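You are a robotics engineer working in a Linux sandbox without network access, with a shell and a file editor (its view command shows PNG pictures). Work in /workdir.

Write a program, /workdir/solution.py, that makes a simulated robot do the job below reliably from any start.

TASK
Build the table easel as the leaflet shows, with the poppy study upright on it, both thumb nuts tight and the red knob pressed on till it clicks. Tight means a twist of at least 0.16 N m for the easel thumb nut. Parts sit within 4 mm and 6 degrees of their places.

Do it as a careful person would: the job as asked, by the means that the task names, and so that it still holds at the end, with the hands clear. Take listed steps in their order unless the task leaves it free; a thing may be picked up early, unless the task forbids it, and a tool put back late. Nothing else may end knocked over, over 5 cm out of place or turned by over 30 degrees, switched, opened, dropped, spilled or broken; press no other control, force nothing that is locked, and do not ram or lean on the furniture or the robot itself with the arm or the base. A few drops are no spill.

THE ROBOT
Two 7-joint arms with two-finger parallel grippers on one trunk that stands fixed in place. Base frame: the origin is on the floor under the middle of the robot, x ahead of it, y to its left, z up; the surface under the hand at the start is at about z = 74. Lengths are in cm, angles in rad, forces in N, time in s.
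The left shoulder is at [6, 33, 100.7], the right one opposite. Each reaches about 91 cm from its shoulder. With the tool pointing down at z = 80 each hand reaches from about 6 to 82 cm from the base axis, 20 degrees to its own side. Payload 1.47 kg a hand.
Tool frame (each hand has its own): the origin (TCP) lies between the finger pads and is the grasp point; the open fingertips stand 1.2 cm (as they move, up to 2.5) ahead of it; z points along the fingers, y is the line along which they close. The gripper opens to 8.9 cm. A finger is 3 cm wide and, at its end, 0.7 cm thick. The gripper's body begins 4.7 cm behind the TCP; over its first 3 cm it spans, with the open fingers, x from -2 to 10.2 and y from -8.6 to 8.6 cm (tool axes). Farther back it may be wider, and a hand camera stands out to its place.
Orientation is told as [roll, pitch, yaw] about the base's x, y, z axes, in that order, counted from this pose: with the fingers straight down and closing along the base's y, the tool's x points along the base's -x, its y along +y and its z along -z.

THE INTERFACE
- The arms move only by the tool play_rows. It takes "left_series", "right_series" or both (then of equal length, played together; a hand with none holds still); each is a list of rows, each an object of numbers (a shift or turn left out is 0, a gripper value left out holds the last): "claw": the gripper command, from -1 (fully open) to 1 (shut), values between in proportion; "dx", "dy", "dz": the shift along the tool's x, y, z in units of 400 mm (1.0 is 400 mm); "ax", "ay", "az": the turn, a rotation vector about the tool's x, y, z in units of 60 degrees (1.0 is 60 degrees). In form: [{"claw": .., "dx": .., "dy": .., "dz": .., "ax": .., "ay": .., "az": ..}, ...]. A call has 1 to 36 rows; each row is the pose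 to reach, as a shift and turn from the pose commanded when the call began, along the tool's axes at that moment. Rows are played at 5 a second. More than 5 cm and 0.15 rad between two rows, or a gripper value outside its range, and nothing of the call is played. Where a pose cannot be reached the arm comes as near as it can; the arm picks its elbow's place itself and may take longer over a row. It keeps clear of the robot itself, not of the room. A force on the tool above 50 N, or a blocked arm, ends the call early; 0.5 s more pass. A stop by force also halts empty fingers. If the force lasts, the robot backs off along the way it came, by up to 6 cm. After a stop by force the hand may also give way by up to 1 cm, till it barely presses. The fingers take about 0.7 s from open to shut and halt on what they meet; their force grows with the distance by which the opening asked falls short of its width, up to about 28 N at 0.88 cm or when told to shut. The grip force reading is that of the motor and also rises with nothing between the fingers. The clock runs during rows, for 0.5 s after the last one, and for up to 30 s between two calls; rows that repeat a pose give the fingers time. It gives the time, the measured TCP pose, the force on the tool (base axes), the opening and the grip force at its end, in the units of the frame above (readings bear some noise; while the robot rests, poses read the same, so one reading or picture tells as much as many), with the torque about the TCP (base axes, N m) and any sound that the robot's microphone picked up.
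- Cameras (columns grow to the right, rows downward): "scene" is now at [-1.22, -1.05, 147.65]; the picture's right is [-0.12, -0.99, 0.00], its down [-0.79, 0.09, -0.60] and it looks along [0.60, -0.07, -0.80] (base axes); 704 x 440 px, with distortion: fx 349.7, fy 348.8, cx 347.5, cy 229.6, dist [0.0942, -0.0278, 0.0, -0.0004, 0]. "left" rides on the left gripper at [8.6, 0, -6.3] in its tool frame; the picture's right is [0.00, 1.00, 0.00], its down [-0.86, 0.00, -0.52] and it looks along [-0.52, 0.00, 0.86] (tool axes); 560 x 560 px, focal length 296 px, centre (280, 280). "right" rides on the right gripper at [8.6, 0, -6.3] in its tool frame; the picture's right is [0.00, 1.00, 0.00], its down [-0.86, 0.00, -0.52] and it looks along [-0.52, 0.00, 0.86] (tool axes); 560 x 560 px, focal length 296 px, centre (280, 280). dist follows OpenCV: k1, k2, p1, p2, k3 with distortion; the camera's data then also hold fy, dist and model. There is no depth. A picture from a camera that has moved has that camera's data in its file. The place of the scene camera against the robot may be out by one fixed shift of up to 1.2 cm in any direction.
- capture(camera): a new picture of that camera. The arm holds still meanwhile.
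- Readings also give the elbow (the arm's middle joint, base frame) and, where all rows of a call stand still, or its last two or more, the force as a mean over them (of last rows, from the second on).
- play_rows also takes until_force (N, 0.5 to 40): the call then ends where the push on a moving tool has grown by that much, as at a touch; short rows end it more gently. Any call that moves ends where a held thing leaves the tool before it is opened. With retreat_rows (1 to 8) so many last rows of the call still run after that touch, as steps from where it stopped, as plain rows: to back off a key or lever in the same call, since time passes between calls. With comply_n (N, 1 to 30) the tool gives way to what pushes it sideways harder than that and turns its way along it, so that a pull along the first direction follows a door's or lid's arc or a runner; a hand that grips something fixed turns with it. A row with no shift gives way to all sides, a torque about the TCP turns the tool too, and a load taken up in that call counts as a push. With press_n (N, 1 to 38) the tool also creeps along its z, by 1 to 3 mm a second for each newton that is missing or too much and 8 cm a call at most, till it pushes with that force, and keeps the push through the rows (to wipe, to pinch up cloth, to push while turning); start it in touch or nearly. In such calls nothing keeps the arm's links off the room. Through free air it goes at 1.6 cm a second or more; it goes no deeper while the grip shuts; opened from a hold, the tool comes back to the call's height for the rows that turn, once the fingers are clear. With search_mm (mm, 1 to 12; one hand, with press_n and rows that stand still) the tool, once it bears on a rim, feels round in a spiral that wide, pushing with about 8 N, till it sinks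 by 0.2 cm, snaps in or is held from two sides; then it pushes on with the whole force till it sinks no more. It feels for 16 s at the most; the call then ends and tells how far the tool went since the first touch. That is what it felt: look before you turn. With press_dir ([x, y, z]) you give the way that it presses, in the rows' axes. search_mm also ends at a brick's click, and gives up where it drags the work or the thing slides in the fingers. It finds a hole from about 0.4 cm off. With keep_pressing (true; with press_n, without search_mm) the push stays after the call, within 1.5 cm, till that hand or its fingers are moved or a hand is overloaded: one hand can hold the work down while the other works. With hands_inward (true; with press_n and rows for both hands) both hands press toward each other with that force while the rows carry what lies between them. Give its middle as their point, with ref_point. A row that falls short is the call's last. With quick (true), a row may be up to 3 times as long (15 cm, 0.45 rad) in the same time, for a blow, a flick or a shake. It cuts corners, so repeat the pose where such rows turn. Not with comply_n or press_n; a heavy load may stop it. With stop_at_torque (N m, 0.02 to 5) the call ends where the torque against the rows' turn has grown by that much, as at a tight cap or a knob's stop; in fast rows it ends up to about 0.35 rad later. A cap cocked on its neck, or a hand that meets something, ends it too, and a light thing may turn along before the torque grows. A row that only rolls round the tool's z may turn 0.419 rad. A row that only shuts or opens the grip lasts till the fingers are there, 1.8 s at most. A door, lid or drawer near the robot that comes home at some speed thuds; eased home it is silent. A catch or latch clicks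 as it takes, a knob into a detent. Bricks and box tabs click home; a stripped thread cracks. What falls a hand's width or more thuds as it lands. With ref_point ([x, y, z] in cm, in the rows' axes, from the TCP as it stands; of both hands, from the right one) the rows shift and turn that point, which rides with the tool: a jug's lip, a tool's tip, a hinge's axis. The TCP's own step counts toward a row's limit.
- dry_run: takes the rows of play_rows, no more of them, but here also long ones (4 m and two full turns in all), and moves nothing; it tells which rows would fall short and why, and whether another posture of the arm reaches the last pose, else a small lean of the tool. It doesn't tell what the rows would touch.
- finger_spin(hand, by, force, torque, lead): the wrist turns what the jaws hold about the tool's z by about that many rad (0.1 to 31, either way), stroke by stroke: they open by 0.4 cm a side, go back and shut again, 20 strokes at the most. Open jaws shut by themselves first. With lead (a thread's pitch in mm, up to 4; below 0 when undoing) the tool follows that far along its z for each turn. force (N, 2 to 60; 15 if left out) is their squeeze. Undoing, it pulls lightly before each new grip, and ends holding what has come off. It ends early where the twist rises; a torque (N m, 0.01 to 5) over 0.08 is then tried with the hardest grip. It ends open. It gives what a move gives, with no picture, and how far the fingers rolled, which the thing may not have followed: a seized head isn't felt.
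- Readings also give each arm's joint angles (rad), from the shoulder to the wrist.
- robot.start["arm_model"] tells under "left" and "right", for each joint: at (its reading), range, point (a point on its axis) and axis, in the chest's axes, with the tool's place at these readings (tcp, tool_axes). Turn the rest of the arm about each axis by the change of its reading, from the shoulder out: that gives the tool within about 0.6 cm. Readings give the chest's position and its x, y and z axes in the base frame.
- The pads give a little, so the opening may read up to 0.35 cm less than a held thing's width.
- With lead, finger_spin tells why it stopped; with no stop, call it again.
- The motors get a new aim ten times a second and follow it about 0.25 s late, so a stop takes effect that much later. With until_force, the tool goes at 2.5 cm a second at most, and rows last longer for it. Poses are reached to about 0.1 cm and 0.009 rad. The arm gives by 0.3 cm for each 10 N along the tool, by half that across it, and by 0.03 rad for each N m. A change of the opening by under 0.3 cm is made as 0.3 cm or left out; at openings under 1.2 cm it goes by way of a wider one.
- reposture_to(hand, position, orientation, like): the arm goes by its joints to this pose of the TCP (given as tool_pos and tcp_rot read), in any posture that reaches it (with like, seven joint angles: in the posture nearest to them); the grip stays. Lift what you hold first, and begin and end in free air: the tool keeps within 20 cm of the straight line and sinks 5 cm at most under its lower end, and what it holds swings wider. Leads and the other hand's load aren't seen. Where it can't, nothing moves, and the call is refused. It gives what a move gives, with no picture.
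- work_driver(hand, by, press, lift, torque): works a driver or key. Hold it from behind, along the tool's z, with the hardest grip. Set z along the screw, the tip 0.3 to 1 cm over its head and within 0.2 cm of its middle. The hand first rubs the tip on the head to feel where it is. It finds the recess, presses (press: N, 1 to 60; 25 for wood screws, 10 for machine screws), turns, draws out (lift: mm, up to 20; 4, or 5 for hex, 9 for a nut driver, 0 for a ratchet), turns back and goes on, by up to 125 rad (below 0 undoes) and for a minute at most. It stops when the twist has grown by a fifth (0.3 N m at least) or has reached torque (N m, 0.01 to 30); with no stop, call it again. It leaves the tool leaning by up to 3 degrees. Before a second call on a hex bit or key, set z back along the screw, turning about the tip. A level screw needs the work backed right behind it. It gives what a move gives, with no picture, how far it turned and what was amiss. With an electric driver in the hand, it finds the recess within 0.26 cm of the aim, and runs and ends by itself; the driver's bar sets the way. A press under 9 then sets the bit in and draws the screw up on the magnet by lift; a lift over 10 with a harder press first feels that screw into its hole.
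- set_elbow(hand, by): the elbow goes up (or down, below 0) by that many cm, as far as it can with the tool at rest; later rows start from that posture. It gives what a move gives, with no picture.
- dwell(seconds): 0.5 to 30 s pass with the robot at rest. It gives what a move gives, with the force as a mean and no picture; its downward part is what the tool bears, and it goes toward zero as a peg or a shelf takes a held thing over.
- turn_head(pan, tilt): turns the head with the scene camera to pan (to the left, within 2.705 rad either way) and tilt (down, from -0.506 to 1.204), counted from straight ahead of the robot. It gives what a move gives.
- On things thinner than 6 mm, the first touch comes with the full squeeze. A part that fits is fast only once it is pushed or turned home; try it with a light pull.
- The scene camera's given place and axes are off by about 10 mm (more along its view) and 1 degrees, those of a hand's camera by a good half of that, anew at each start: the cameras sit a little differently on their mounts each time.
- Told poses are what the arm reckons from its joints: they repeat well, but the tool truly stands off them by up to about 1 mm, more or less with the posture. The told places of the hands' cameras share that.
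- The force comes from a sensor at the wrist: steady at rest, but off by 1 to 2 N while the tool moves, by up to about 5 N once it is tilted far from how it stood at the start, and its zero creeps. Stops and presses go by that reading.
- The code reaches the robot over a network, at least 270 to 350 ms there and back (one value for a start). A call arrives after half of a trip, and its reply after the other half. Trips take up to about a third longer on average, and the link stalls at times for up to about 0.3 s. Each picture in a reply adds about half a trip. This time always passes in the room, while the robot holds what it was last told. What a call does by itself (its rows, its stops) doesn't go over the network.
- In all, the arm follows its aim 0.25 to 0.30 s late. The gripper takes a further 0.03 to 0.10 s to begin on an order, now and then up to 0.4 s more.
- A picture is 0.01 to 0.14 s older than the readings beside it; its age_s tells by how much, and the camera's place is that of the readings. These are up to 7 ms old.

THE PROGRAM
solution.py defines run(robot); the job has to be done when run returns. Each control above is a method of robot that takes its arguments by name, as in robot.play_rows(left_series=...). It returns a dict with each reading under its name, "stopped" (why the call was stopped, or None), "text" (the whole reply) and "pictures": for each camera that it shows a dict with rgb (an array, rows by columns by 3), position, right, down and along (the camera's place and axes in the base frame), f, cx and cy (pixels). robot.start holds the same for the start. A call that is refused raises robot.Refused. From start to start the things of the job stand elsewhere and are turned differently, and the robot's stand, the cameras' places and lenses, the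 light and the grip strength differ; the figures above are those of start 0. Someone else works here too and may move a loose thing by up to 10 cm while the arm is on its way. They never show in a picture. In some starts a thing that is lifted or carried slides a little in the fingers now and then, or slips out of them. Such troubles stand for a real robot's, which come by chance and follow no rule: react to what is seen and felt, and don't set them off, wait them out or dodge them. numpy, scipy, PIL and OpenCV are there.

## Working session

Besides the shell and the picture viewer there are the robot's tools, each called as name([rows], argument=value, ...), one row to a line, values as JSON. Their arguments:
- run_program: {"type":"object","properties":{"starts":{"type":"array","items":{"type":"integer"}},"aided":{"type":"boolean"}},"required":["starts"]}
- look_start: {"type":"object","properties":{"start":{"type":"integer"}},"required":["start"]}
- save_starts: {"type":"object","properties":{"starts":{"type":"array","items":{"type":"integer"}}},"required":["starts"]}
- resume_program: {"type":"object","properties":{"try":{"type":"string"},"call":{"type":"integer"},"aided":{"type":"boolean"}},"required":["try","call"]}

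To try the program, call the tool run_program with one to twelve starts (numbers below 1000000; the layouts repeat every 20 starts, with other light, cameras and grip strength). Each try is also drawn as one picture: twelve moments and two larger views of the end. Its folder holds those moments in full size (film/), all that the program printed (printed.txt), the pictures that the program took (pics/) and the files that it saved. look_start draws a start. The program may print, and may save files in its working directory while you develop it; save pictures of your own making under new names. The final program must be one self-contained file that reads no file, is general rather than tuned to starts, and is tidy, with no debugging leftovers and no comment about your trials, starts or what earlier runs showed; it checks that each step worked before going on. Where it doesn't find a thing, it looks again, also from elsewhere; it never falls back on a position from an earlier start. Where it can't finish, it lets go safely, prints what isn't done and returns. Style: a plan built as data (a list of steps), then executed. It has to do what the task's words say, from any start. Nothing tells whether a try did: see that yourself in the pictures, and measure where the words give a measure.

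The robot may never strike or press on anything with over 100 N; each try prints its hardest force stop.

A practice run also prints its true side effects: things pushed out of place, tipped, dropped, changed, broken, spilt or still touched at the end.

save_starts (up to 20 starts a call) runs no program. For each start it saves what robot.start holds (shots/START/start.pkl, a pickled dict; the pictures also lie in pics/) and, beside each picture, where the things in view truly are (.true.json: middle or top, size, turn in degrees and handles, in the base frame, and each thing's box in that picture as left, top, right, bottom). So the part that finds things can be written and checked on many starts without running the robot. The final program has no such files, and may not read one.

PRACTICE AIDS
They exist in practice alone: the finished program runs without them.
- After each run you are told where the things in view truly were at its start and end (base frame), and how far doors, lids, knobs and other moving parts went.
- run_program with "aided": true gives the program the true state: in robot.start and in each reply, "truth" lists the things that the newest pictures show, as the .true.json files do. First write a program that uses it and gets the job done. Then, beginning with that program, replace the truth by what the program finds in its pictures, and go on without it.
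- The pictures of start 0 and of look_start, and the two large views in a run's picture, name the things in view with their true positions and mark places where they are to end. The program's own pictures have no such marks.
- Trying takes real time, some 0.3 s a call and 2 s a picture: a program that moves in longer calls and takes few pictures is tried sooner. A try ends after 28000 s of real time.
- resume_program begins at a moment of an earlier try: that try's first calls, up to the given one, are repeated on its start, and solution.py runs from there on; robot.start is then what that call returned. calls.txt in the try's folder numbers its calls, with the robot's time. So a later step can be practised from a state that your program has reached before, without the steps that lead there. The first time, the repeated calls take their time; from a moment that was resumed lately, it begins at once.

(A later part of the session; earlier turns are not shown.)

```bash
cd /workdir; cat x1.py; echo ------; cat rp.py; echo -----; cat devrun.py; echo -----; cat mk.py; echo ----; cat fake.py; cat fk.sh; cat ed.py; cat dev.py
```

```text
from rp import *
import sys
def overlay(b,thing,views,name):
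    ims=[]
    for s in b.scene.sightings(thing,views):
        if len(s)<10: continue
        s.match(1.8); px=s.linearise([])[0]; sc=2.5
        im=cv2.resize(np.ascontiguousarray(s.view.rgb[...,::-1]),None,fx=sc,fy=sc,interpolation=cv2.INTER_CUBIC)
        for p,m,t in zip(px,s.miss,s.trust): cv2.circle(im,tuple(np.round(((p+.5)*sc-.5)*16).astype(int)),16,(0,255,0) if abs(m)<1.2 and t>.3 else (0,0,255),-1,cv2.LINE_AA,4)
        lo=(np.maximum(px.min(0)-20,0)*sc).astype(int); hi=((px.max(0)+20)*sc).astype(int); im=im[lo[1]:hi[1],lo[0]:hi[0]]
        k=min(1,400/max(im.shape[:2])); ims.append(cv2.resize(im,None,fx=k,fy=k,interpolation=cv2.INTER_AREA))
    return ims[:4]
if __name__=='__main__':
  ims=[]
  for run,state,name,a,n in (('016_start32','stock','ledge',26,5),('016_start31','left_pin','ledge',258,5)):
    r=Replay(run); b=r.state(state); views=[r.view(c) for c in r.captures(a)[:n]]
    th=b.scene.every(name)[0]; th.guess=None
    t0=time.time(); out=[]; LOG0=LOG
    globals()['LOG']=lambda *a:None
    import rp; rp.LOG=lambda *a: out.append(a) if a[0]=='     ' else None
    ok=b.scene.find(th,views,True); print(run,ok,round(time.time()-t0,1),len(out))
    for o in sorted(out,key=lambda o:-o[6])[:5]: print('  ',[np.round(x,2).tolist() if not isinstance(x,str) else x for x in o[1:]])
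    if ok: ims+=overlay(b,th,views,name)
  tile(ims,'v/s.png',1700)
------
"""replay helpers: rebuilds views from a run's log"""
from dev import *
VERB=[1]
def LOG(*a):
    if VERB[0]: print(*[np.round(x,3).tolist() if isinstance(x,(float,np.ndarray,np.floating)) else x for x in a])
def SHOW(*a): return ''
exec(compile(source(),'all.py','exec')); open('all.py','w').write(source())
class Replay:
    class Refused(Exception): pass
    def __init__(s,d):
        s.d=d if d.startswith('runs') else 'runs/'+d; s.o=log(s.d); s.start=s.o[0][3]; s.L={e[0]:e for e in s.o}
        s.b=Builder(s)
    def state(s,name):
        st=pickle.load(open(f'{s.d}/state_{name}.pkl','rb')); b=s.b; sc=b.scene
        for t,(c,g,o,seat) in zip(sc.things,st['things']):
            t.carrier=sc.base if c=='base' else None; t.offset=o; t.seat=seat
            if g is not None: t.guess=Guess(g[1]); t.guess.T=g[0]
        sc.top,sc.bare,sc.near_edge,b.site=st['top'],st['bare'],st['edge'],st['site']
        b.built={k:sc.things[i] for k,i in st['built'].items()}
        for a,T in zip(b.arms,st['mounts']): a.mount.T=T if abs(T[:3,3]).max()>5 else a.mount.nominal@T
        s.at(st['call']); return b
    def at(s,n):
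        e=[e for e in s.o if e[0]<=n and isinstance(e[3],dict) and 'left_tool_pos' in e[3]][-1]
        for a in s.b.arms: a.read(e[3]); a.aim=a.tool
    def capture(s,camera): return {'pictures':{camera:picture(s.d,s.L[s.n])}}
    def view(s,n):
        s.at(n); s.n=n; arm=s.b.arms[s.L[n][2]['camera']=='right']; v=arm.capture(s.b.other(arm)); v.call=n; v.side=arm.side; return v
    def captures(s,a=0,b=1e9): return [e[0] for e in s.o if e[1]=='capture' and a<=e[0]<=b]
-----
# development harness, appended to the sources by mk.py
import pickle, time, traceback, os
_F = open("dbg.txt", "w"); _ROBOT = [None]; _N = [0]
def _fmt(x):
    if isinstance(x, np.ndarray): return np.array2string(x, precision=3, suppress_small=True, max_line_width=300).replace("\n", "")
    if isinstance(x, (float, np.floating)): return f"{x:.3f}"
    if isinstance(x, (tuple, list)): return "[" + " ".join(map(_fmt, x)) + "]"
    return str(x)
def LOG(*a):
    r = _ROBOT[0]; _F.write(f"{r.n:4d} {r.t:6.1f} " + " ".join(map(_fmt, a)) + "\n"); _F.flush()
def SHOW(views, sightings):
    _N[0] += 1
    out = []
    for v in views:
        out.append((v.call, [(s.linearise([])[0].astype('f4'), s.miss.astype('f4'), s.trust.astype('f4')) for s in sightings if s.view is v and len(s)]))
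    with open("show.pkl", "ab") as f: pickle.dump((_N[0], out), f)
    return f"#{_N[0]}"
_capture = Arm.capture
def _cap(self, other):
    v = _capture(self, other); v.call = _ROBOT[0].n; return v
Arm.capture = _cap
def save_state(b, name):
    sc = b.scene; ref = lambda c: None if c is None else ('base' if c is sc.base else c.side)
    st = dict(things=[(ref(t.carrier), None if t.guess is None else (t.guess.T, t.guess.nominal), t.offset, t.seat) for t in sc.things],
              top=sc.top, bare=sc.bare, edge=sc.near_edge, site=b.site, built={k: sc.things.index(t) for k, t in b.built.items()},
              mounts=[a.mount.T for a in b.arms], model={**{k: _START[k] for k in ("arm_model", "chest position", "chest axes")}},
              pos=[_ROBOT[0].last[s + "_tool_pos"] for s in ("left", "right")], call=_ROBOT[0].n)
    pickle.dump(st, open(f"state_{name.replace(' ', '_')}.pkl", "wb")); LOG("STATE", name)
def load_state(b, st):
    sc = b.scene
    for t, (c, g, o, seat) in zip(sc.things, st["things"]):
        t.carrier = sc.base if c == 'base' else None; t.offset = o; t.seat = seat
        if g is not None: t.guess = Guess(g[1]); t.guess.T = g[0]
    sc.top, sc.bare, sc.near_edge, b.site = st["top"], st["bare"], st["edge"], st["site"]
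    b.built = {k: sc.things[i] for k, i in st["built"].items()}
    for a, T in zip(b.arms, st["mounts"]): a.mount.T = T if abs(T[:3, 3]).max() > 5 else CAMERA @ T
def run(robot):
    global _START
    robot = _ROBOT[0] = Logged(robot); st = None
    if RESUME:
        st = pickle.load(open(RESUME, "rb")); robot.start = {**st["model"], **robot.start}; robot.n = st["call"]
        robot.start["pictures"] = {s: dict(position=[0, 0, 0], right=X, down=Y, along=Z) for s in ("left", "right")}
    _START = robot.start
    b = Builder(robot); done = None
    try:
        if st: load_state(b, st)
        else: b.take_stock(); save_state(b, "stock")
        for step in PLAN:
            if step.name in b.built: continue
            LOG("==== STEP", step.name)
            b.do(step); done = step.name; save_state(b, step.name)
            if step.name == UNTIL: break
    except Trouble as e:
        LOG("TROUBLE", traceback.format_exc()); print("trouble:", e)
    except Exception as e:
        LOG("CRASH", traceback.format_exc()); print("crash:", repr(e))
    print("done up to", done, "t", robot.t, "wall", round(time.time() - robot.t0))
-----
"""mk.py [until] [resume state]: writes the development solution.py"""
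import sys, dev
until=sys.argv[1] if len(sys.argv)>1 else ''; res=sys.argv[2] if len(sys.argv)>2 else ''
extra=open(sys.argv[3]).read() if len(sys.argv)>3 else ''
open('/workdir/solution.py','w').write(dev.source()+open('logger.py').read()+open('devrun.py').read()+f'UNTIL={until!r}\nRESUME={res and "/workdir/"+res!r}\n'+extra)
----
"""plans whole jobs against a kinematic stand-in for the robot, without pictures"""
from dev import *
import traceback
VERB=[0]; T0=[0.]
def LOG(*a):
    if VERB[0]>1 or VERB[0] and a[0] in('grasp','clearing','relay','base track','rehearsed','drag','seating','viewpoints','viewpoint failed:','====',"retire","TROUBLE"): print('   ',round(T0[0]),*[np.round(x,2).tolist() if isinstance(x,(float,np.ndarray,np.floating)) else x for x in a])
def SHOW(*a): return ''
exec(compile(source(),'all.py','exec')); open('all.py','w').write(source())
class Fake:
    class Refused(Exception): pass
    def __init__(s,start):
        s.start=start; s.state={k:v for k,v in start.items() if k not in('pictures','text')}; s.state['stopped']=None; s.state['text']=''; s.state['heard']='x'; s.t=0; s.L={k:Linkage(start,k) for k in('left','right')}; s.short=0
    def put(s,side,T,q):
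        s.state[side+'_tool_pos']=T[:3,3].copy(); s.state[side+'_tcp_rot']=Rotation.from_matrix(T[:3,:3]@DOWN).as_euler('xyz'); s.state[side+'_joint angles']=q; T0[0]=s.t; return dict(s.state)
    def reposture_to(s,hand,position,orientation,like):
        s.t+=1.1+seconds(np.array(like),np.array(s.state[hand+'_joint angles']))
        return s.put(hand,pose(position,Rotation.from_euler('xyz',orientation).as_matrix()@DOWN),np.array(like))
    def play_rows(s,until_force=None,**k):
        side='left' if 'left_series' in k else 'right'; arm=s.b.arms[side=='right']; q=arm.joints[None]; rows=k[side+'_series']; s.t+=1+.2*len(rows)
        for r in rows:
            T=arm.aim@from_twist(np.array([r[c] for c in('dx','dy','dz','ax','ay','az')])*np.repeat([40,PI/3],3)); q,ok=s.L[side].follow(q,T[None])
            if not ok[0]: s.short+=1; print('      row falls short',side,T[:3,3].round(1),q.round(2)); break
        if 'claw' in r: s.state[side+'_opening']=max(4.45*(1-r['claw']),s.width if r['claw']>.99 else 0)
        return s.put(side,T,q[0])
    def finger_spin(s,hand,**k): s.t+=150; return dict(s.state,stopped='torque asked for')
class FB(Builder):
    def look(s,*arms): s.robot.t+=.4*len(arms); return []
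    def still_there(s,*a): return True
    def grasp(s,thing,stance): s.robot.width=stance.grip.width; return super().grasp(thing,stance)
def job(n):
    r=Fake(load(n)); b=r.b=FB(r); b.robot=r; sc=b.scene; sc.measure=lambda views,things,wide=1,u=0:[1]*len(things)
    M,th,sc.bare,sc.top,sc.near_edge=pickle.load(open(f'v/scene{n}.pkl','rb'))
    for t,(name,T) in zip(sc.things,th): assert t.kind.name==name; t.set(T)
    sc.base.guess=Guess(sc.base.T); sc.base.offset=SAME
    t0=time.time(); events=[]
    sh=b.shift_thing
    def shift_thing(thing,*a): events.append(thing.kind.name); return sh(thing,*a)
    b.shift_thing=shift_thing
    dr=b.drag
    def drag(track): events.append('DRAG'); return dr(track)
    b.drag=drag
    try:
        for step in PLAN: LOG('====',step.name); b.do(step)
        res='ok'
    except Trouble as e:
        res=f'{step.name}: {e}'
        if VERB[0]: traceback.print_exc(limit=-3)
    print(n,res,'| site',np.round(b.site,2) if b.site is not None else None,'t',round(r.t),'cpu',round(time.time()-t0),'short',r.short,events,flush=True)
    return b
def plot(b,label=''):
    S=5; im=np.full((100*S,130*S,3),255,np.uint8); P=lambda c:np.int32(np.c_[(55-c[:,1])*S,(105-c[:,0])*S])
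    ii,jj=np.nonzero(b.scene.bare); pts=P(np.c_[Chart.ORIGIN[0]+ii*.3,Chart.ORIGIN[1]+jj*.3]); ok=((pts>=0)&(pts<(130*S-2,100*S-2))).all(1)
    for d in((0,0),(0,1),(1,0),(1,1)): im[pts[ok,1]+d[0],pts[ok,0]+d[1]]=225
    for t in b.scene.known():
        for c in t.shape.hull.at(t.T).corners(): cv2.polylines(im,[cv2.convexHull(P(c))],True,(0,0,200) if t.carrier else (150,60,0),1,cv2.LINE_AA)
        if not t.carrier: cv2.putText(im,t.kind.name[:4],tuple(P(t.T[None,:3,3])[0]+(4,-4)),0,.35,(0,0,0),1)
    for a in b.arms:
        for c in a.boxes().corners(): cv2.polylines(im,[cv2.convexHull(P(c))],True,(0,170,0),1,cv2.LINE_AA)
    cv2.putText(im,label,(5,15),0,.5,(0,0,0),1); return im
if __name__=='__main__':
    a=sys.argv[1:]; VERB[0]=a.count('-v'); a=[int(x) for x in a if x!='-v']
    for n in a or [n for n in range(20) if os.path.exists(f'v/scene{n}.pkl')]: b=job(n); cv2.imwrite(f'v/fk{n}.png',plot(b,str(n)))
#!/bin/bash
# fake-plan layouts on both cores
cd /workdir; printf "%s\n" "$@" | xargs -P2 -I{} sh -c 'python3 fake.py {} 2>&1 | tail -3 | cut -c1-220' | sort -n
def sub(f,a,b,n=1):
    f='/workdir/src/'+f if '/' not in f else f
    s=open(f).read(); assert s.count(a)>=1,(f,a); assert n!=1 or s.count(a)==1,('ambiguous',f,a); open(f,'w').write(s.replace(a,b))
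def between(f,a,b,new):
    """replaces from the start of a up to (not including) b"""
    f='/workdir/src/'+f if '/' not in f else f
    s=open(f).read(); i=s.index(a); j=s.index(b,i+1) if b else len(s); open(f,'w').write(s[:i]+new+s[j:])
"""development helpers (not part of the solution)"""
import glob,pickle,json,sys,os,time
import numpy as np, cv2
from geo import load, loadpic
def source(parts=None):
    return ''.join(open(f).read() for f in sorted(glob.glob('/workdir/src/[a-y]_*.py')) if parts is None or os.path.basename(f)[0] in parts)
def overlay(sightings,scale=2,crop=None,view=None,gamma=0.8):
    v=view or sightings[0].view
    im=cv2.resize(v.rgb[:,:,::-1],None,fx=scale,fy=scale,interpolation=cv2.INTER_CUBIC); im=(255*(im/255.)**gamma).astype(np.uint8).copy()
    allp=[]
    for s in sightings:
        if s.view is not v or not len(s): continue
        px,n,_=s.linearise([]); allp.append(px)
        for p,m,t in zip(px,s.miss,s.trust):
            c=(0,255,0) if abs(m)<1.2 and t>0.3 else (0,0,255)
            cv2.circle(im,tuple(np.round(((p+.5)*scale-.5)*16).astype(int)),14,c,-1,cv2.LINE_AA,4)
    if crop is True and allp:
        a=np.vstack(allp); lo=np.maximum(a.min(0)-15,0); hi=a.max(0)+15; crop=(lo[0],hi[0],lo[1],hi[1])
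    if crop is not None and crop is not True:
        x0,x1,y0,y1=[int(k*scale) for k in crop]; im=im[y0:y1,x0:x1]
    return im
def tile(ims,out,width=2000,labels=None):
    rows=[];cur=[];w=0
    for k,i in enumerate(ims):
        if labels is not None:
            i=i.copy(); cv2.putText(i,str(labels[k]),(3,14),0,0.5,(0,0,0),3); cv2.putText(i,str(labels[k]),(3,14),0,0.5,(0,255,255),1)
        if cur and w+i.shape[1]>width: rows.append(cur);cur=[];w=0
        cur.append(i);w+=i.shape[1]+3
    rows.append(cur); R=[]
    for r in rows:
        h=max(i.shape[0] for i in r); R.append(np.hstack([np.pad(i,((0,h-i.shape[0]+3),(0,3),(0,0))) for i in r]))
    w=max(r.shape[1] for r in R); cv2.imwrite(out,np.vstack([np.pad(r,((0,0),(0,w-r.shape[1]),(0,0))) for r in R]))
np.set_printoptions(precision=3,suppress=True,linewidth=200)
def log(d):
    f=open(d+'/log.pkl','rb'); o=[]
    while 1:
        try: o.append(pickle.load(f))
        except (EOFError,pickle.UnpicklingError): break
    files=sorted((g for g in glob.glob(d+'/pics/*.png') if int(os.path.basename(g).split('_')[0])>0),key=lambda g:int(os.path.basename(g).split('_')[0]))
    caps=[e for e in o if e[1]=='capture' and isinstance(e[3],dict)]
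    for e,g in zip(caps,files[-len(caps):]): e[3]['file']=g
    return o
def picture(d,entry):
    n,name,k,o=entry; side=k['camera']; assert side in o['file']; p=dict(o['pictures'][side]); p['rgb']=cv2.imread(o['file'])[:,:,::-1].copy(); return p
```

```bash
cd /workdir; sed -i 's/np.round(x,2).tolist() if not isinstance(x,str) else x for x in o\[1:\]/np.round(x,2).tolist() if not isinstance(x,(str,bool)) else x for x in o[1:]/' x1.py; python3 x1.py; python3 sh.py 016_start32 c26 c27 c28 2>&1 | tail -3
```

```text
016_start32 False 5.1 48
   ['ledge', [46.25, 18.46, 75.45], [-0.01, -0.41, -0.91], False, 0.42, 0.7, 0.5, 1004]
   ['ledge', [46.28, 18.46, 75.51], [-0.0, -0.41, -0.91], False, 0.42, 0.66, 0.5, 1002]
   ['ledge', [45.41, 19.01, 75.79], [0.01, -0.96, 0.29], False, 0.47, 0.66, 0.5, 972]
   ['ledge', [46.83, 18.12, 74.0], [-0.0, -0.24, -0.97], True, 0.6299999952316284, 0.55, 0.5, 1044]
   ['ledge', [46.07, 18.46, 75.59], [-0.0, 0.55, -0.84], False, 0.42, 0.54, 0.5, 1064]
016_start31 False 2.9 14
   ['ledge', [66.41, -2.69, 82.23], [0.76, 0.52, -0.38], False, 0.2, 0.36, 0.5, 583]
   ['ledge', [69.33, -3.37, 83.76], [0.99, -0.1, 0.01], False, 0.26, 0.35, 0.5, 339]
   ['ledge', [68.27, -3.06, 82.7], [1.0, 0.05, -0.07], False, 0.18, 0.32, 0.5, 484]
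   ['ledge', [65.56, -4.2, 82.35], [0.82, -0.48, 0.32], False, 0.19, 0.32, 0.5, 643]
   ['ledge', [65.45, -3.07, 82.72], [0.82, -0.41, 0.41], False, 0.25, 0.32, 0.5, 672]
    im=cv2.imread(L[call][3]['file']); im=cv2.resize(im,None,fx=scale,fy=scale,interpolation=cv2.INTER_CUBIC); im=(255*(im/255.)**.8).astype(np.uint8).copy()
                  ~~~~~~~~~~^^^^^^^^
KeyError: 'file'Traceback (most recent call last):
  File "/workdir/x1.py", line 24, in <module>
    tile(ims,'v/s.png',1700)
    ~~~~^^^^^^^^^^^^^^^^^^^^
  File "/workdir/dev.py", line 31, in tile
    h=max(i.shape[0] for i in r); R.append(np.hstack([np.pad(i,((0,h-i.shape[0]+3),(0,3),(0,0))) for i in r]))
ValueError: max() iterable argument is empty
```

```bash
cd /workdir; cat > x3.py <<'E'
from rp import *
import sys
r=Replay(sys.argv[1]); caps=r.captures(int(sys.argv[2]))[:int(sys.argv[3])]; print(caps)
tile([cv2.imread(r.L[c][3]['file']) for c in caps],'v/s.png',1700,caps)
E
python3 x3.py 016_start31 258 6
```

```text
[261, 262, 264, 266, 269, 271]
```

View /workdir/v/s.png

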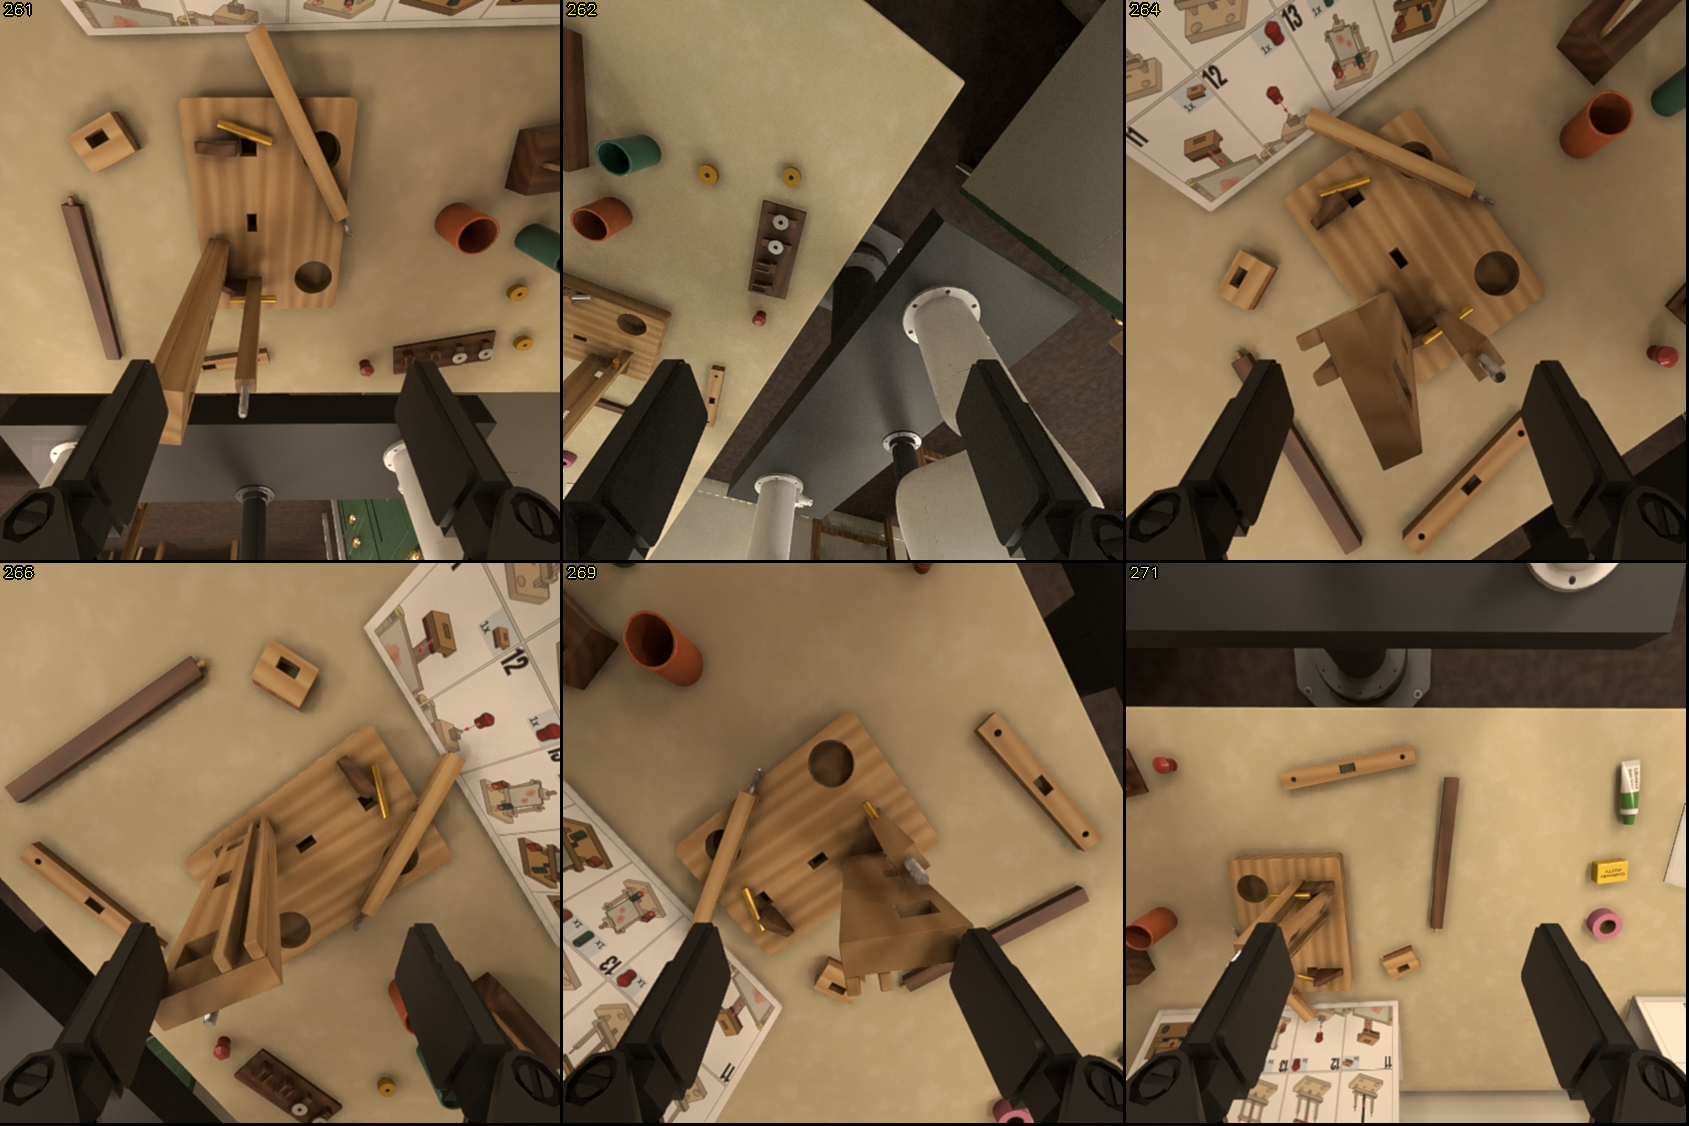

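```bash
cd /workdir; cat st.py; for k in pin ledge mast rail washer; do echo "== $k"; python3 st.py 016 $k 230; done
```

```text
"""st.py batch step-pattern: one line per run and step"""
import sys,re,glob
for d in sorted(glob.glob(f'runs/{sys.argv[1]}_*')):
    cur=None; out={}
    for l in open(d+'/dbg.txt'):
        w=l.split()
        if len(w)<3 or not w[0].isdigit(): continue
        t=' '.join(w[2:])
        if t.startswith('==== STEP'): cur=t[10:]; out[cur]=[]; n=0; continue
        if cur is None: continue
        o=out[cur]
        if t.startswith('grasp'): o.append(f'G:{w[3][:3]}{w[4][0]}{w[5]}')
        elif t.startswith('line up'): n+=1
        elif t.startswith('pushed'): o.append((f'L{n} ' if n else '')+f'p{float(w[3]):.2f}/{float(w[5]):.2f}'); n=0
        elif t.startswith('felt'): o.append('F'+re.sub(r'\s+',' ',t[5:t.index(']')+1]))
        elif t.startswith('left ') and len(w)==4: o.append(f'left{float(w[3]):.2f}')
        elif t.startswith('TROUBLE the') or t.startswith('TROUBLE no'): o.append('!!'+t[8:38])
        elif t.startswith('missed'): o.append('MISS')
        elif t.startswith('bounds') and w[3]!='1': o.append('b'+w[3])
        elif t.startswith('seated'): o.append('S'+' '.join(f'{float(x):.2f}' for x in re.findall(r'-?\d+\.\d*(?:e-?\d+)?',t)))
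    for k,o in out.items():
        if re.search(sys.argv[2],k): print(d.split('start')[1],k[:7],' '.join(o)[:int(sys.argv[3]) if len(sys.argv)>3 else 230])
== pin
20 right p G:pinr0 L2 p0.71/1.10 p0.46/0.49 p2.79/2.72 S0.03 0.11 0.02 -0.00 -0.00 0.00
20 left pi G:pinl0 L3 p0.60/1.03 p0.05/0.53 F[1.27 3.2 0. ] p-0.01/-0.27 S-0.02 0.10 0.03 0.01 -0.00 -0.02
21 right p G:pinl1 !!there is no clear way for the  G:pinl1 !!there is no clear way for the  G:pinl1 !!there is no clear way for the  G:pinl1 !!there is no clear way for the 
25 right p G:pinl0 !!there is no clear way for the  !!there is no clear way for the  L5 p1.10/1.06 p2.74/2.76 S0.00 0.02 0.06 0.00 0.00 -0.01
25 left pi G:pinl0 MISS G:pinl1 L2 p0.66/1.05 p-0.01/0.50 F[ 0.16 0.66 -0.05] p2.50/2.53 S-0.01 0.01 -0.01 0.01 -0.00 -0.00
28 right p G:pinl0 L3 p1.10/1.07 p2.81/2.77 S0.00 0.00 0.02 0.00 0.00 -0.01
28 left pi G:pinl0 L3 p0.64/1.01 p0.48/0.46 p2.70/2.68 S0.01 0.04 0.04 0.01 -0.00 -0.01
30 right p G:pinr0 L2 p1.10/1.03 p2.69/2.73 S0.00 -0.05 0.01 0.00 -0.00 -0.00
30 left pi G:pinl0 L2 p0.91/1.07 p0.24/0.26 p2.75/2.72 S0.01 -0.09 0.02 -0.00 -0.00 0.00
31 right p G:pinl1 L3 p0.96/1.05 p1.04/2.88 !!the pin is stuck on its way L4 p0.86/0.89 p2.76/2.83 S-0.13 -0.01 -0.14 0.01 0.00 -0.01
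31 left pi G:pinl1 L3 p1.06/1.08 p2.91/2.82 S0.03 0.04 0.06 -0.01 0.00 0.00
35 right p G:pinl0 L2 p0.73/1.01 p0.33/0.38 p2.72/2.75 S0.05 -0.01 -0.05 -0.00 -0.00 -0.01
35 left pi G:pinl1 L3 p0.67/1.05 p0.44/0.49 p2.81/2.74 S0.01 0.13 0.02 -0.00 -0.00 -0.00
37 right p G:pinl0 L2 p0.63/0.98 p0.00/0.45 F[ 0.07 0.09 -0.09] p3.01/3.04 S0.03 -0.09 -0.01 -0.00 0.00 -0.01
37 left pi G:pinl0 b3 L2 p0.69/1.07 p0.09/0.49 F[ 0.22 0.67 -0.06] p1.17/2.39 !!the pin is stuck on its way b3 !!the pin cannot be lined up b3 b8 L11 p1.07/1.06 p2.80/2.79 S-0.09 0.00 0.38 -0.01 0.00 -0.00
38 right p !!no hand reaches the place !!no hand reaches the place !!no hand reaches the place !!no hand reaches the place
39 right p G:pinr0 L3 p0.57/1.01 p0.09/0.54 F[-0.54 2.08 -0.03] p1.03/1.00 S0.03 0.09 -0.03 -0.01 -0.00 -0.00
39 left pi G:pinl1 L2 p0.96/1.04 p2.90/2.88 S0.02 -0.01 0.02 0.00 -0.00 0.00
== ledge
20 ledge G:ledr1 L2 p0.97/1.01 p10.24/10.24 p0.47/0.90 left0.03 S0.06 -0.02 -0.02 0.04 0.00 -0.00
25 ledge G:ledr1 L3 p0.93/0.97 p10.26/10.24 p0.49/0.88 left-0.01 S0.03 -0.06 -0.05 0.07 -0.00 -0.00
28 ledge G:ledr4 L3 p1.21/1.18 p10.19/10.17 p0.44/0.88 left0.04 S-0.01 -0.02 -0.05 0.05 0.00 0.00
30 ledge G:ledr1 L3 p1.07/1.07 p10.21/10.20 p0.53/0.89 left-0.04 S0.07 -0.06 -0.07 0.04 -0.00 -0.01
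31 ledge G:ledl4 !!the ledge slipped out of the f !!the ledge cannot be found !!the ledge cannot be found !!the ledge cannot be found
35 ledge G:ledl4 MISS G:ledl1 MISS G:ledl2 MISS G:ledl3 MISS G:ledl1 MISS G:ledl4 MISS G:ledl2 MISS G:ledl3 MISS !!no ledge could be taken up in  G:ledl1 MISS G:ledl4 MISS G:ledl2 MISS G:ledl3 MISS G:ledl1 MISS G:ledl4 MISS G:ledl2 MISS G:
37 ledge G:ledr4 b3 L6 p1.06/1.03 p1.63/10.17 p0.04/9.44 left9.00 !!the ledge is stuck on its way G:ledl3 b8 b3 !!the ledge cannot be lined up G:ledl3 L13 p0.42/1.08 F[-0.13 -0.16 -1.93] p0.06/8.93 p0.04/9.77 left9.33 !!the ledge is stuck 
39 ledge G:ledr4 L4 p0.98/1.02 p10.26/10.24 p0.53/0.88 left-0.05 S0.04 -0.01 -0.08 0.03 0.01 -0.00
== mast
20 mast G:masl3 L3 p0.97/1.01 L3 p1.02/1.03 p0.83/0.91 p0.57/0.98 left0.01 S0.04 0.12 -0.00 0.00 0.00 0.03
25 mast G:masl3 L4 p1.06/1.06 L3 p0.53/1.01 p0.04/0.58 F[ 0.05 -0.02 -1.89] p-0.00/0.35 left-0.05 S-0.01 0.07 -0.01 0.01 -0.00 0.02
28 mast G:masr3 L4 p1.05/1.04 L4 p0.56/1.07 F[ 0.08 -0.04 -1.86] p-0.00/0.45 left0.05 S0.05 0.06 -0.03 -0.01 -0.00 0.01
30 mast G:masl0 L3 p1.10/1.11 L5 p0.10/1.08 F[ 0.04 0.07 -1.94] p0.01/0.84 left0.43 !!the mast is stuck on its way b8 !!the base is not where it was !!there is no free place for the !!there is no free place for the
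39 mast G:masl0 L3 p1.03/1.06 L5 p1.00/1.04 p0.97/0.94 p0.26/0.87 left0.21 S0.02 0.07 0.00 0.01 -0.00 -0.00
== rail
20 cross r G:rair0 L4 p0.47/1.20 F[ 0.32 0.05 -0.08] L4 p0.42/1.05 F[ 0.14 0.15 -0.08] L4 p0.41/1.07 F[ 0.21 0.06 -0.07] L5 p0.53/1.26 F[ 0.07 0.17 -0.05] !!the rail does not go in L8 p0.52/1.11 F[ 0.27 0.11 -0.06] L3 p0.42/1.07 F[-0.13 0.15
25 cross r G:rair3 L2 p0.96/0.93 L2 p1.03/1.03 p1.28/1.30 p0.60/0.92 left-0.08 S-0.00 0.07 -0.09 -0.00 0.00 -0.00
28 cross r G:rail0 L8 p0.50/1.05 F[ 0.26 -0.09 -0.06] b3 b3 b3 !!the rail cannot be lined up !!there is no free place for the !!there is no free place for the !!there is no free place for the
39 cross r G:rair3 L6 p0.32/1.06 F[ 0.11 0.26 -0.16] L2 p0.84/0.89 L6 p0.42/1.16 F[ 0.23 0.2 -2.7 ] p-0.00/0.24 left-0.17 S0.03 -0.01 -0.09 0.00 -0.01 0.01
== washer
25 right w G:wasl0 L2 p0.96/1.01 p0.42/0.70 left-0.12 S0.03 0.04 -0.05 0.00 0.00 0.00
25 left wa G:wasl0 L4 p1.01/1.05 p0.31/0.69 left-0.02 S0.13 0.01 -0.03 0.00 0.00 -0.00
39 right w G:wasr0 L3 p1.24/1.13 p0.45/0.54 left-0.31 S0.02 -0.02 -0.09 -0.00 -0.00 0.00
39 left wa G:wasl0 !!there is no free place for the !!there is no free place for the !!there is no free place for the !!there is no free place for the
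```

```bash
cd /workdir; for k in nut study clamp knob pot beaker; do echo "== $k"; python3 st.py 01[4-8] $k 200; done; grep -h "CLICK\|SPIN" runs/01[4-8]*/dbg.txt | cut -c1-150 | tail -24; python3 - <<'E'
import glob,re,collections
d=collections.defaultdict(list)
for f in glob.glob('/workdir/runs/01[5-8]*/dbg.txt'):
    L=open(f).read().split('\n')
    for a,b in zip(L,L[1:]):
        if ' seated ' in b and 'measured' in a:
            m=re.findall(r'\[(\w+) \[([\d ]+)\] ([\d.]+)\]',a)
            if m: d[m[0][0]].append(f'{float(m[0][2]):.2f}/{sum(map(int,m[0][1].split()))}')
for k,v in d.items(): print(k,' '.join(sorted(v)[:12]),len(v))
E
```

```text
== nut
9 right t G:nutr0 L3 p0.60/1.03 S-0.03 -0.03 -0.06 0.00 0.00 0.00
9 left th G:nutr0 L3 p0.54/1.03 S0.04 -0.10 -0.04 -0.00 0.01 0.00
25 right t G:nutl0 L3 p0.65/1.13 S0.02 -0.04 -0.04 0.01 -0.00 0.00
25 left th G:nutr0 b3 b3 L2 p0.77/1.15 S0.12 0.02 -0.04 -0.00 0.01 -0.00
== study
9 poppy s G:stur6 L4 p0.97/0.95 p0.22/0.57 left-0.06 S-0.04 -0.08 -0.04 -0.01 -0.00 -0.01
25 poppy s G:stur9 L8 p0.80/1.02 p0.07/0.32 p0.01/0.73 left0.32 S0.14 -0.12 -0.18 0.06 -0.00 -0.01
== clamp
9 top cla G:clal9 G:clar12 L2 p1.14/1.00 p1.18/1.26 p0.58/0.98 left-0.00 S-0.01 -0.12 -0.11 -0.07 0.02 -0.01
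25 top cla G:clal3 L2 p1.08/1.01 p1.36/1.33 p0.88/0.87 left-0.41 S-0.00 0.13 -0.07 -0.02 0.01 -0.00
== knob
9 red kno G:knor0 L3 p1.12/2.37 S0.01 0.11 0.10 -0.01 0.01 0.00
25 red kno G:knor0 b3 L3 p0.46/1.04 p0.01/1.50 p0.01/1.50 p0.01/1.50 p0.00/1.50 !!the knob does not click b3 L3 p0.19/1.07 p-0.01/1.50 p0.01/1.50 p0.02/1.50 p-0.00/1.50 !!the knob does not click L3 p0.15/0.89 p0
== pot
9 water p G:potr1 L2 p0.99/1.05 p1.01/0.96 p0.49/0.85 left-0.04 S-0.01 0.01 -0.02 0.00 0.00 -0.00
25 water p G:potr1 b3 G:potr1 b3 G:potr1 b3 G:potr1 b3 G:potr1 b3 G:potr1 b3 G:potr1 b3 G:potr1 b3 !!no pot could be taken up in a  G:potr1 b3 G:potr1 b3 L2 p0.01/1.13 F[ 0.34 0.01 -0.05] L3 p-0.00/1.08 F[0.38 0
== beaker
9 brush b G:bear1 !!the beaker slipped out of the  !!the beaker cannot be found !!the beaker cannot be found !!the beaker cannot be found
 540 1147.8 SPIN [47.02 -1.13 96.3 ] {'stopped': None, 'time_s': 1147.8, 'right_tool_pos': [47.02, -1.13, 96.3], 'right_tcp_rot': [0.001, 0.0, 1.101],
 541 1167.1 SPIN [47.11 -1.12 96.24] {'stopped': 'the twist at the wrist rose to the torque asked for', 'time_s': 1167.1, 'right_tool_pos': [47.11, -1
 639 1318.5 CLICK [ 54.52  -1.28 101.63] {'stopped': None, 'time_s': 1318.5, 'right_tool_pos': [54.52, -1.28, 101.63], 'right_tcp_rot': [0.004, -0.018
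 455  780.3 SPIN [59.39 -3.4  96.61] 16.930 6 None
 456  840.1 SPIN [59.39 -3.45 96.29] 15.882 6 None
 457  875.6 SPIN [59.43 -3.33 96.23] 5.306 4 None
 482  974.6 SPIN [44.73 -1.18 96.79] 14.329 7 None
 483 1049.1 SPIN [44.97 -1.3  96.89] 12.409 7 None
 484 1115.1 SPIN [44.69 -1.07 96.85] 9.879 6 None
 578 1245.8 CLICK [ 51.99  -2.28 102.47] [-0.5 -0.6  0.6] None
 579 1248.4 CLICK [ 51.97  -2.3  102.46] [-0.2 -0.6  0.7] None
 580 1250.5 CLICK [ 51.92  -2.36 102.45] [ 0.  -0.4  0.5] None
 581 1252.4 CLICK [ 51.9   -2.31 102.45] [ 0.  -0.5  0.1] None
 594 1267.8 CLICK [ 51.93  -2.21 102.48] [-0.2 -0.5  0.2] None
 595 1270.3 CLICK [ 51.91  -2.23 102.47] [-0.2 -0.3 -0.4] None
 596 1272.5 CLICK [ 51.77  -2.26 102.45] [-0.1 -0.4 -0.2] None
 597 1274.5 CLICK [ 51.82  -2.31 102.45] [ 0.1 -0.2 -0.2] None
 610 1290.2 CLICK [ 51.95  -2.24 102.46] [-0.2 -0.5  0.2] None
 611 1292.7 CLICK [ 51.96  -2.22 102.45] [-0.4 -0.4  0. ] None
 612 1294.8 CLICK [ 51.95  -2.38 102.45] [-0.4 -0.1  0.2] None
 613 1296.8 CLICK [ 51.98  -2.34 102.45] [-0.4 -0.2 -0.3] None
 629 1314.0 CLICK [ 52.1   -2.15 102.42] [-0.2 -0.2 -0.7] None
 630 1316.6 CLICK [ 52.15  -2.14 101.69] [-0.1 -0.5  9.4] None
 631 1318.8 CLICK [ 52.22  -2.09 101.5 ] [ 0.   0.1 -1.3] snap
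upright 0.83/344 0.85/274 0.85/354 0.85/405 0.87/236 0.87/307 0.88/236 0.88/346 0.89/247 0.89/281 0.90/207 0.91/253 20
brace 0.48/76 0.55/110 0.71/83 0.71/87 0.74/60 0.74/84 0.76/77 0.79/63 0.79/82 0.80/89 0.81/84 0.82/105 20
pin 0.34/67 0.58/27 0.73/61 0.74/34 0.80/30 0.81/27 0.83/58 0.83/60 0.85/33 0.88/33 0.88/58 0.89/56 16
ledge 0.90/586 0.92/694 0.93/663 0.94/627 0.95/611 5
mast 0.82/282 0.85/198 0.86/263 0.96/326 4
rail 0.91/361 0.96/360 2
washer 0.90/84 0.90/89 0.91/88 0.91/89 0.91/96 5
nut 0.75/109 0.78/120 0.80/81 0.84/106 4
study 0.66/220 0.95/240 2
clamp 0.30/173 0.93/199 2
knob 0.73/129 0.84/107 2
pot 1.00/141 1
```

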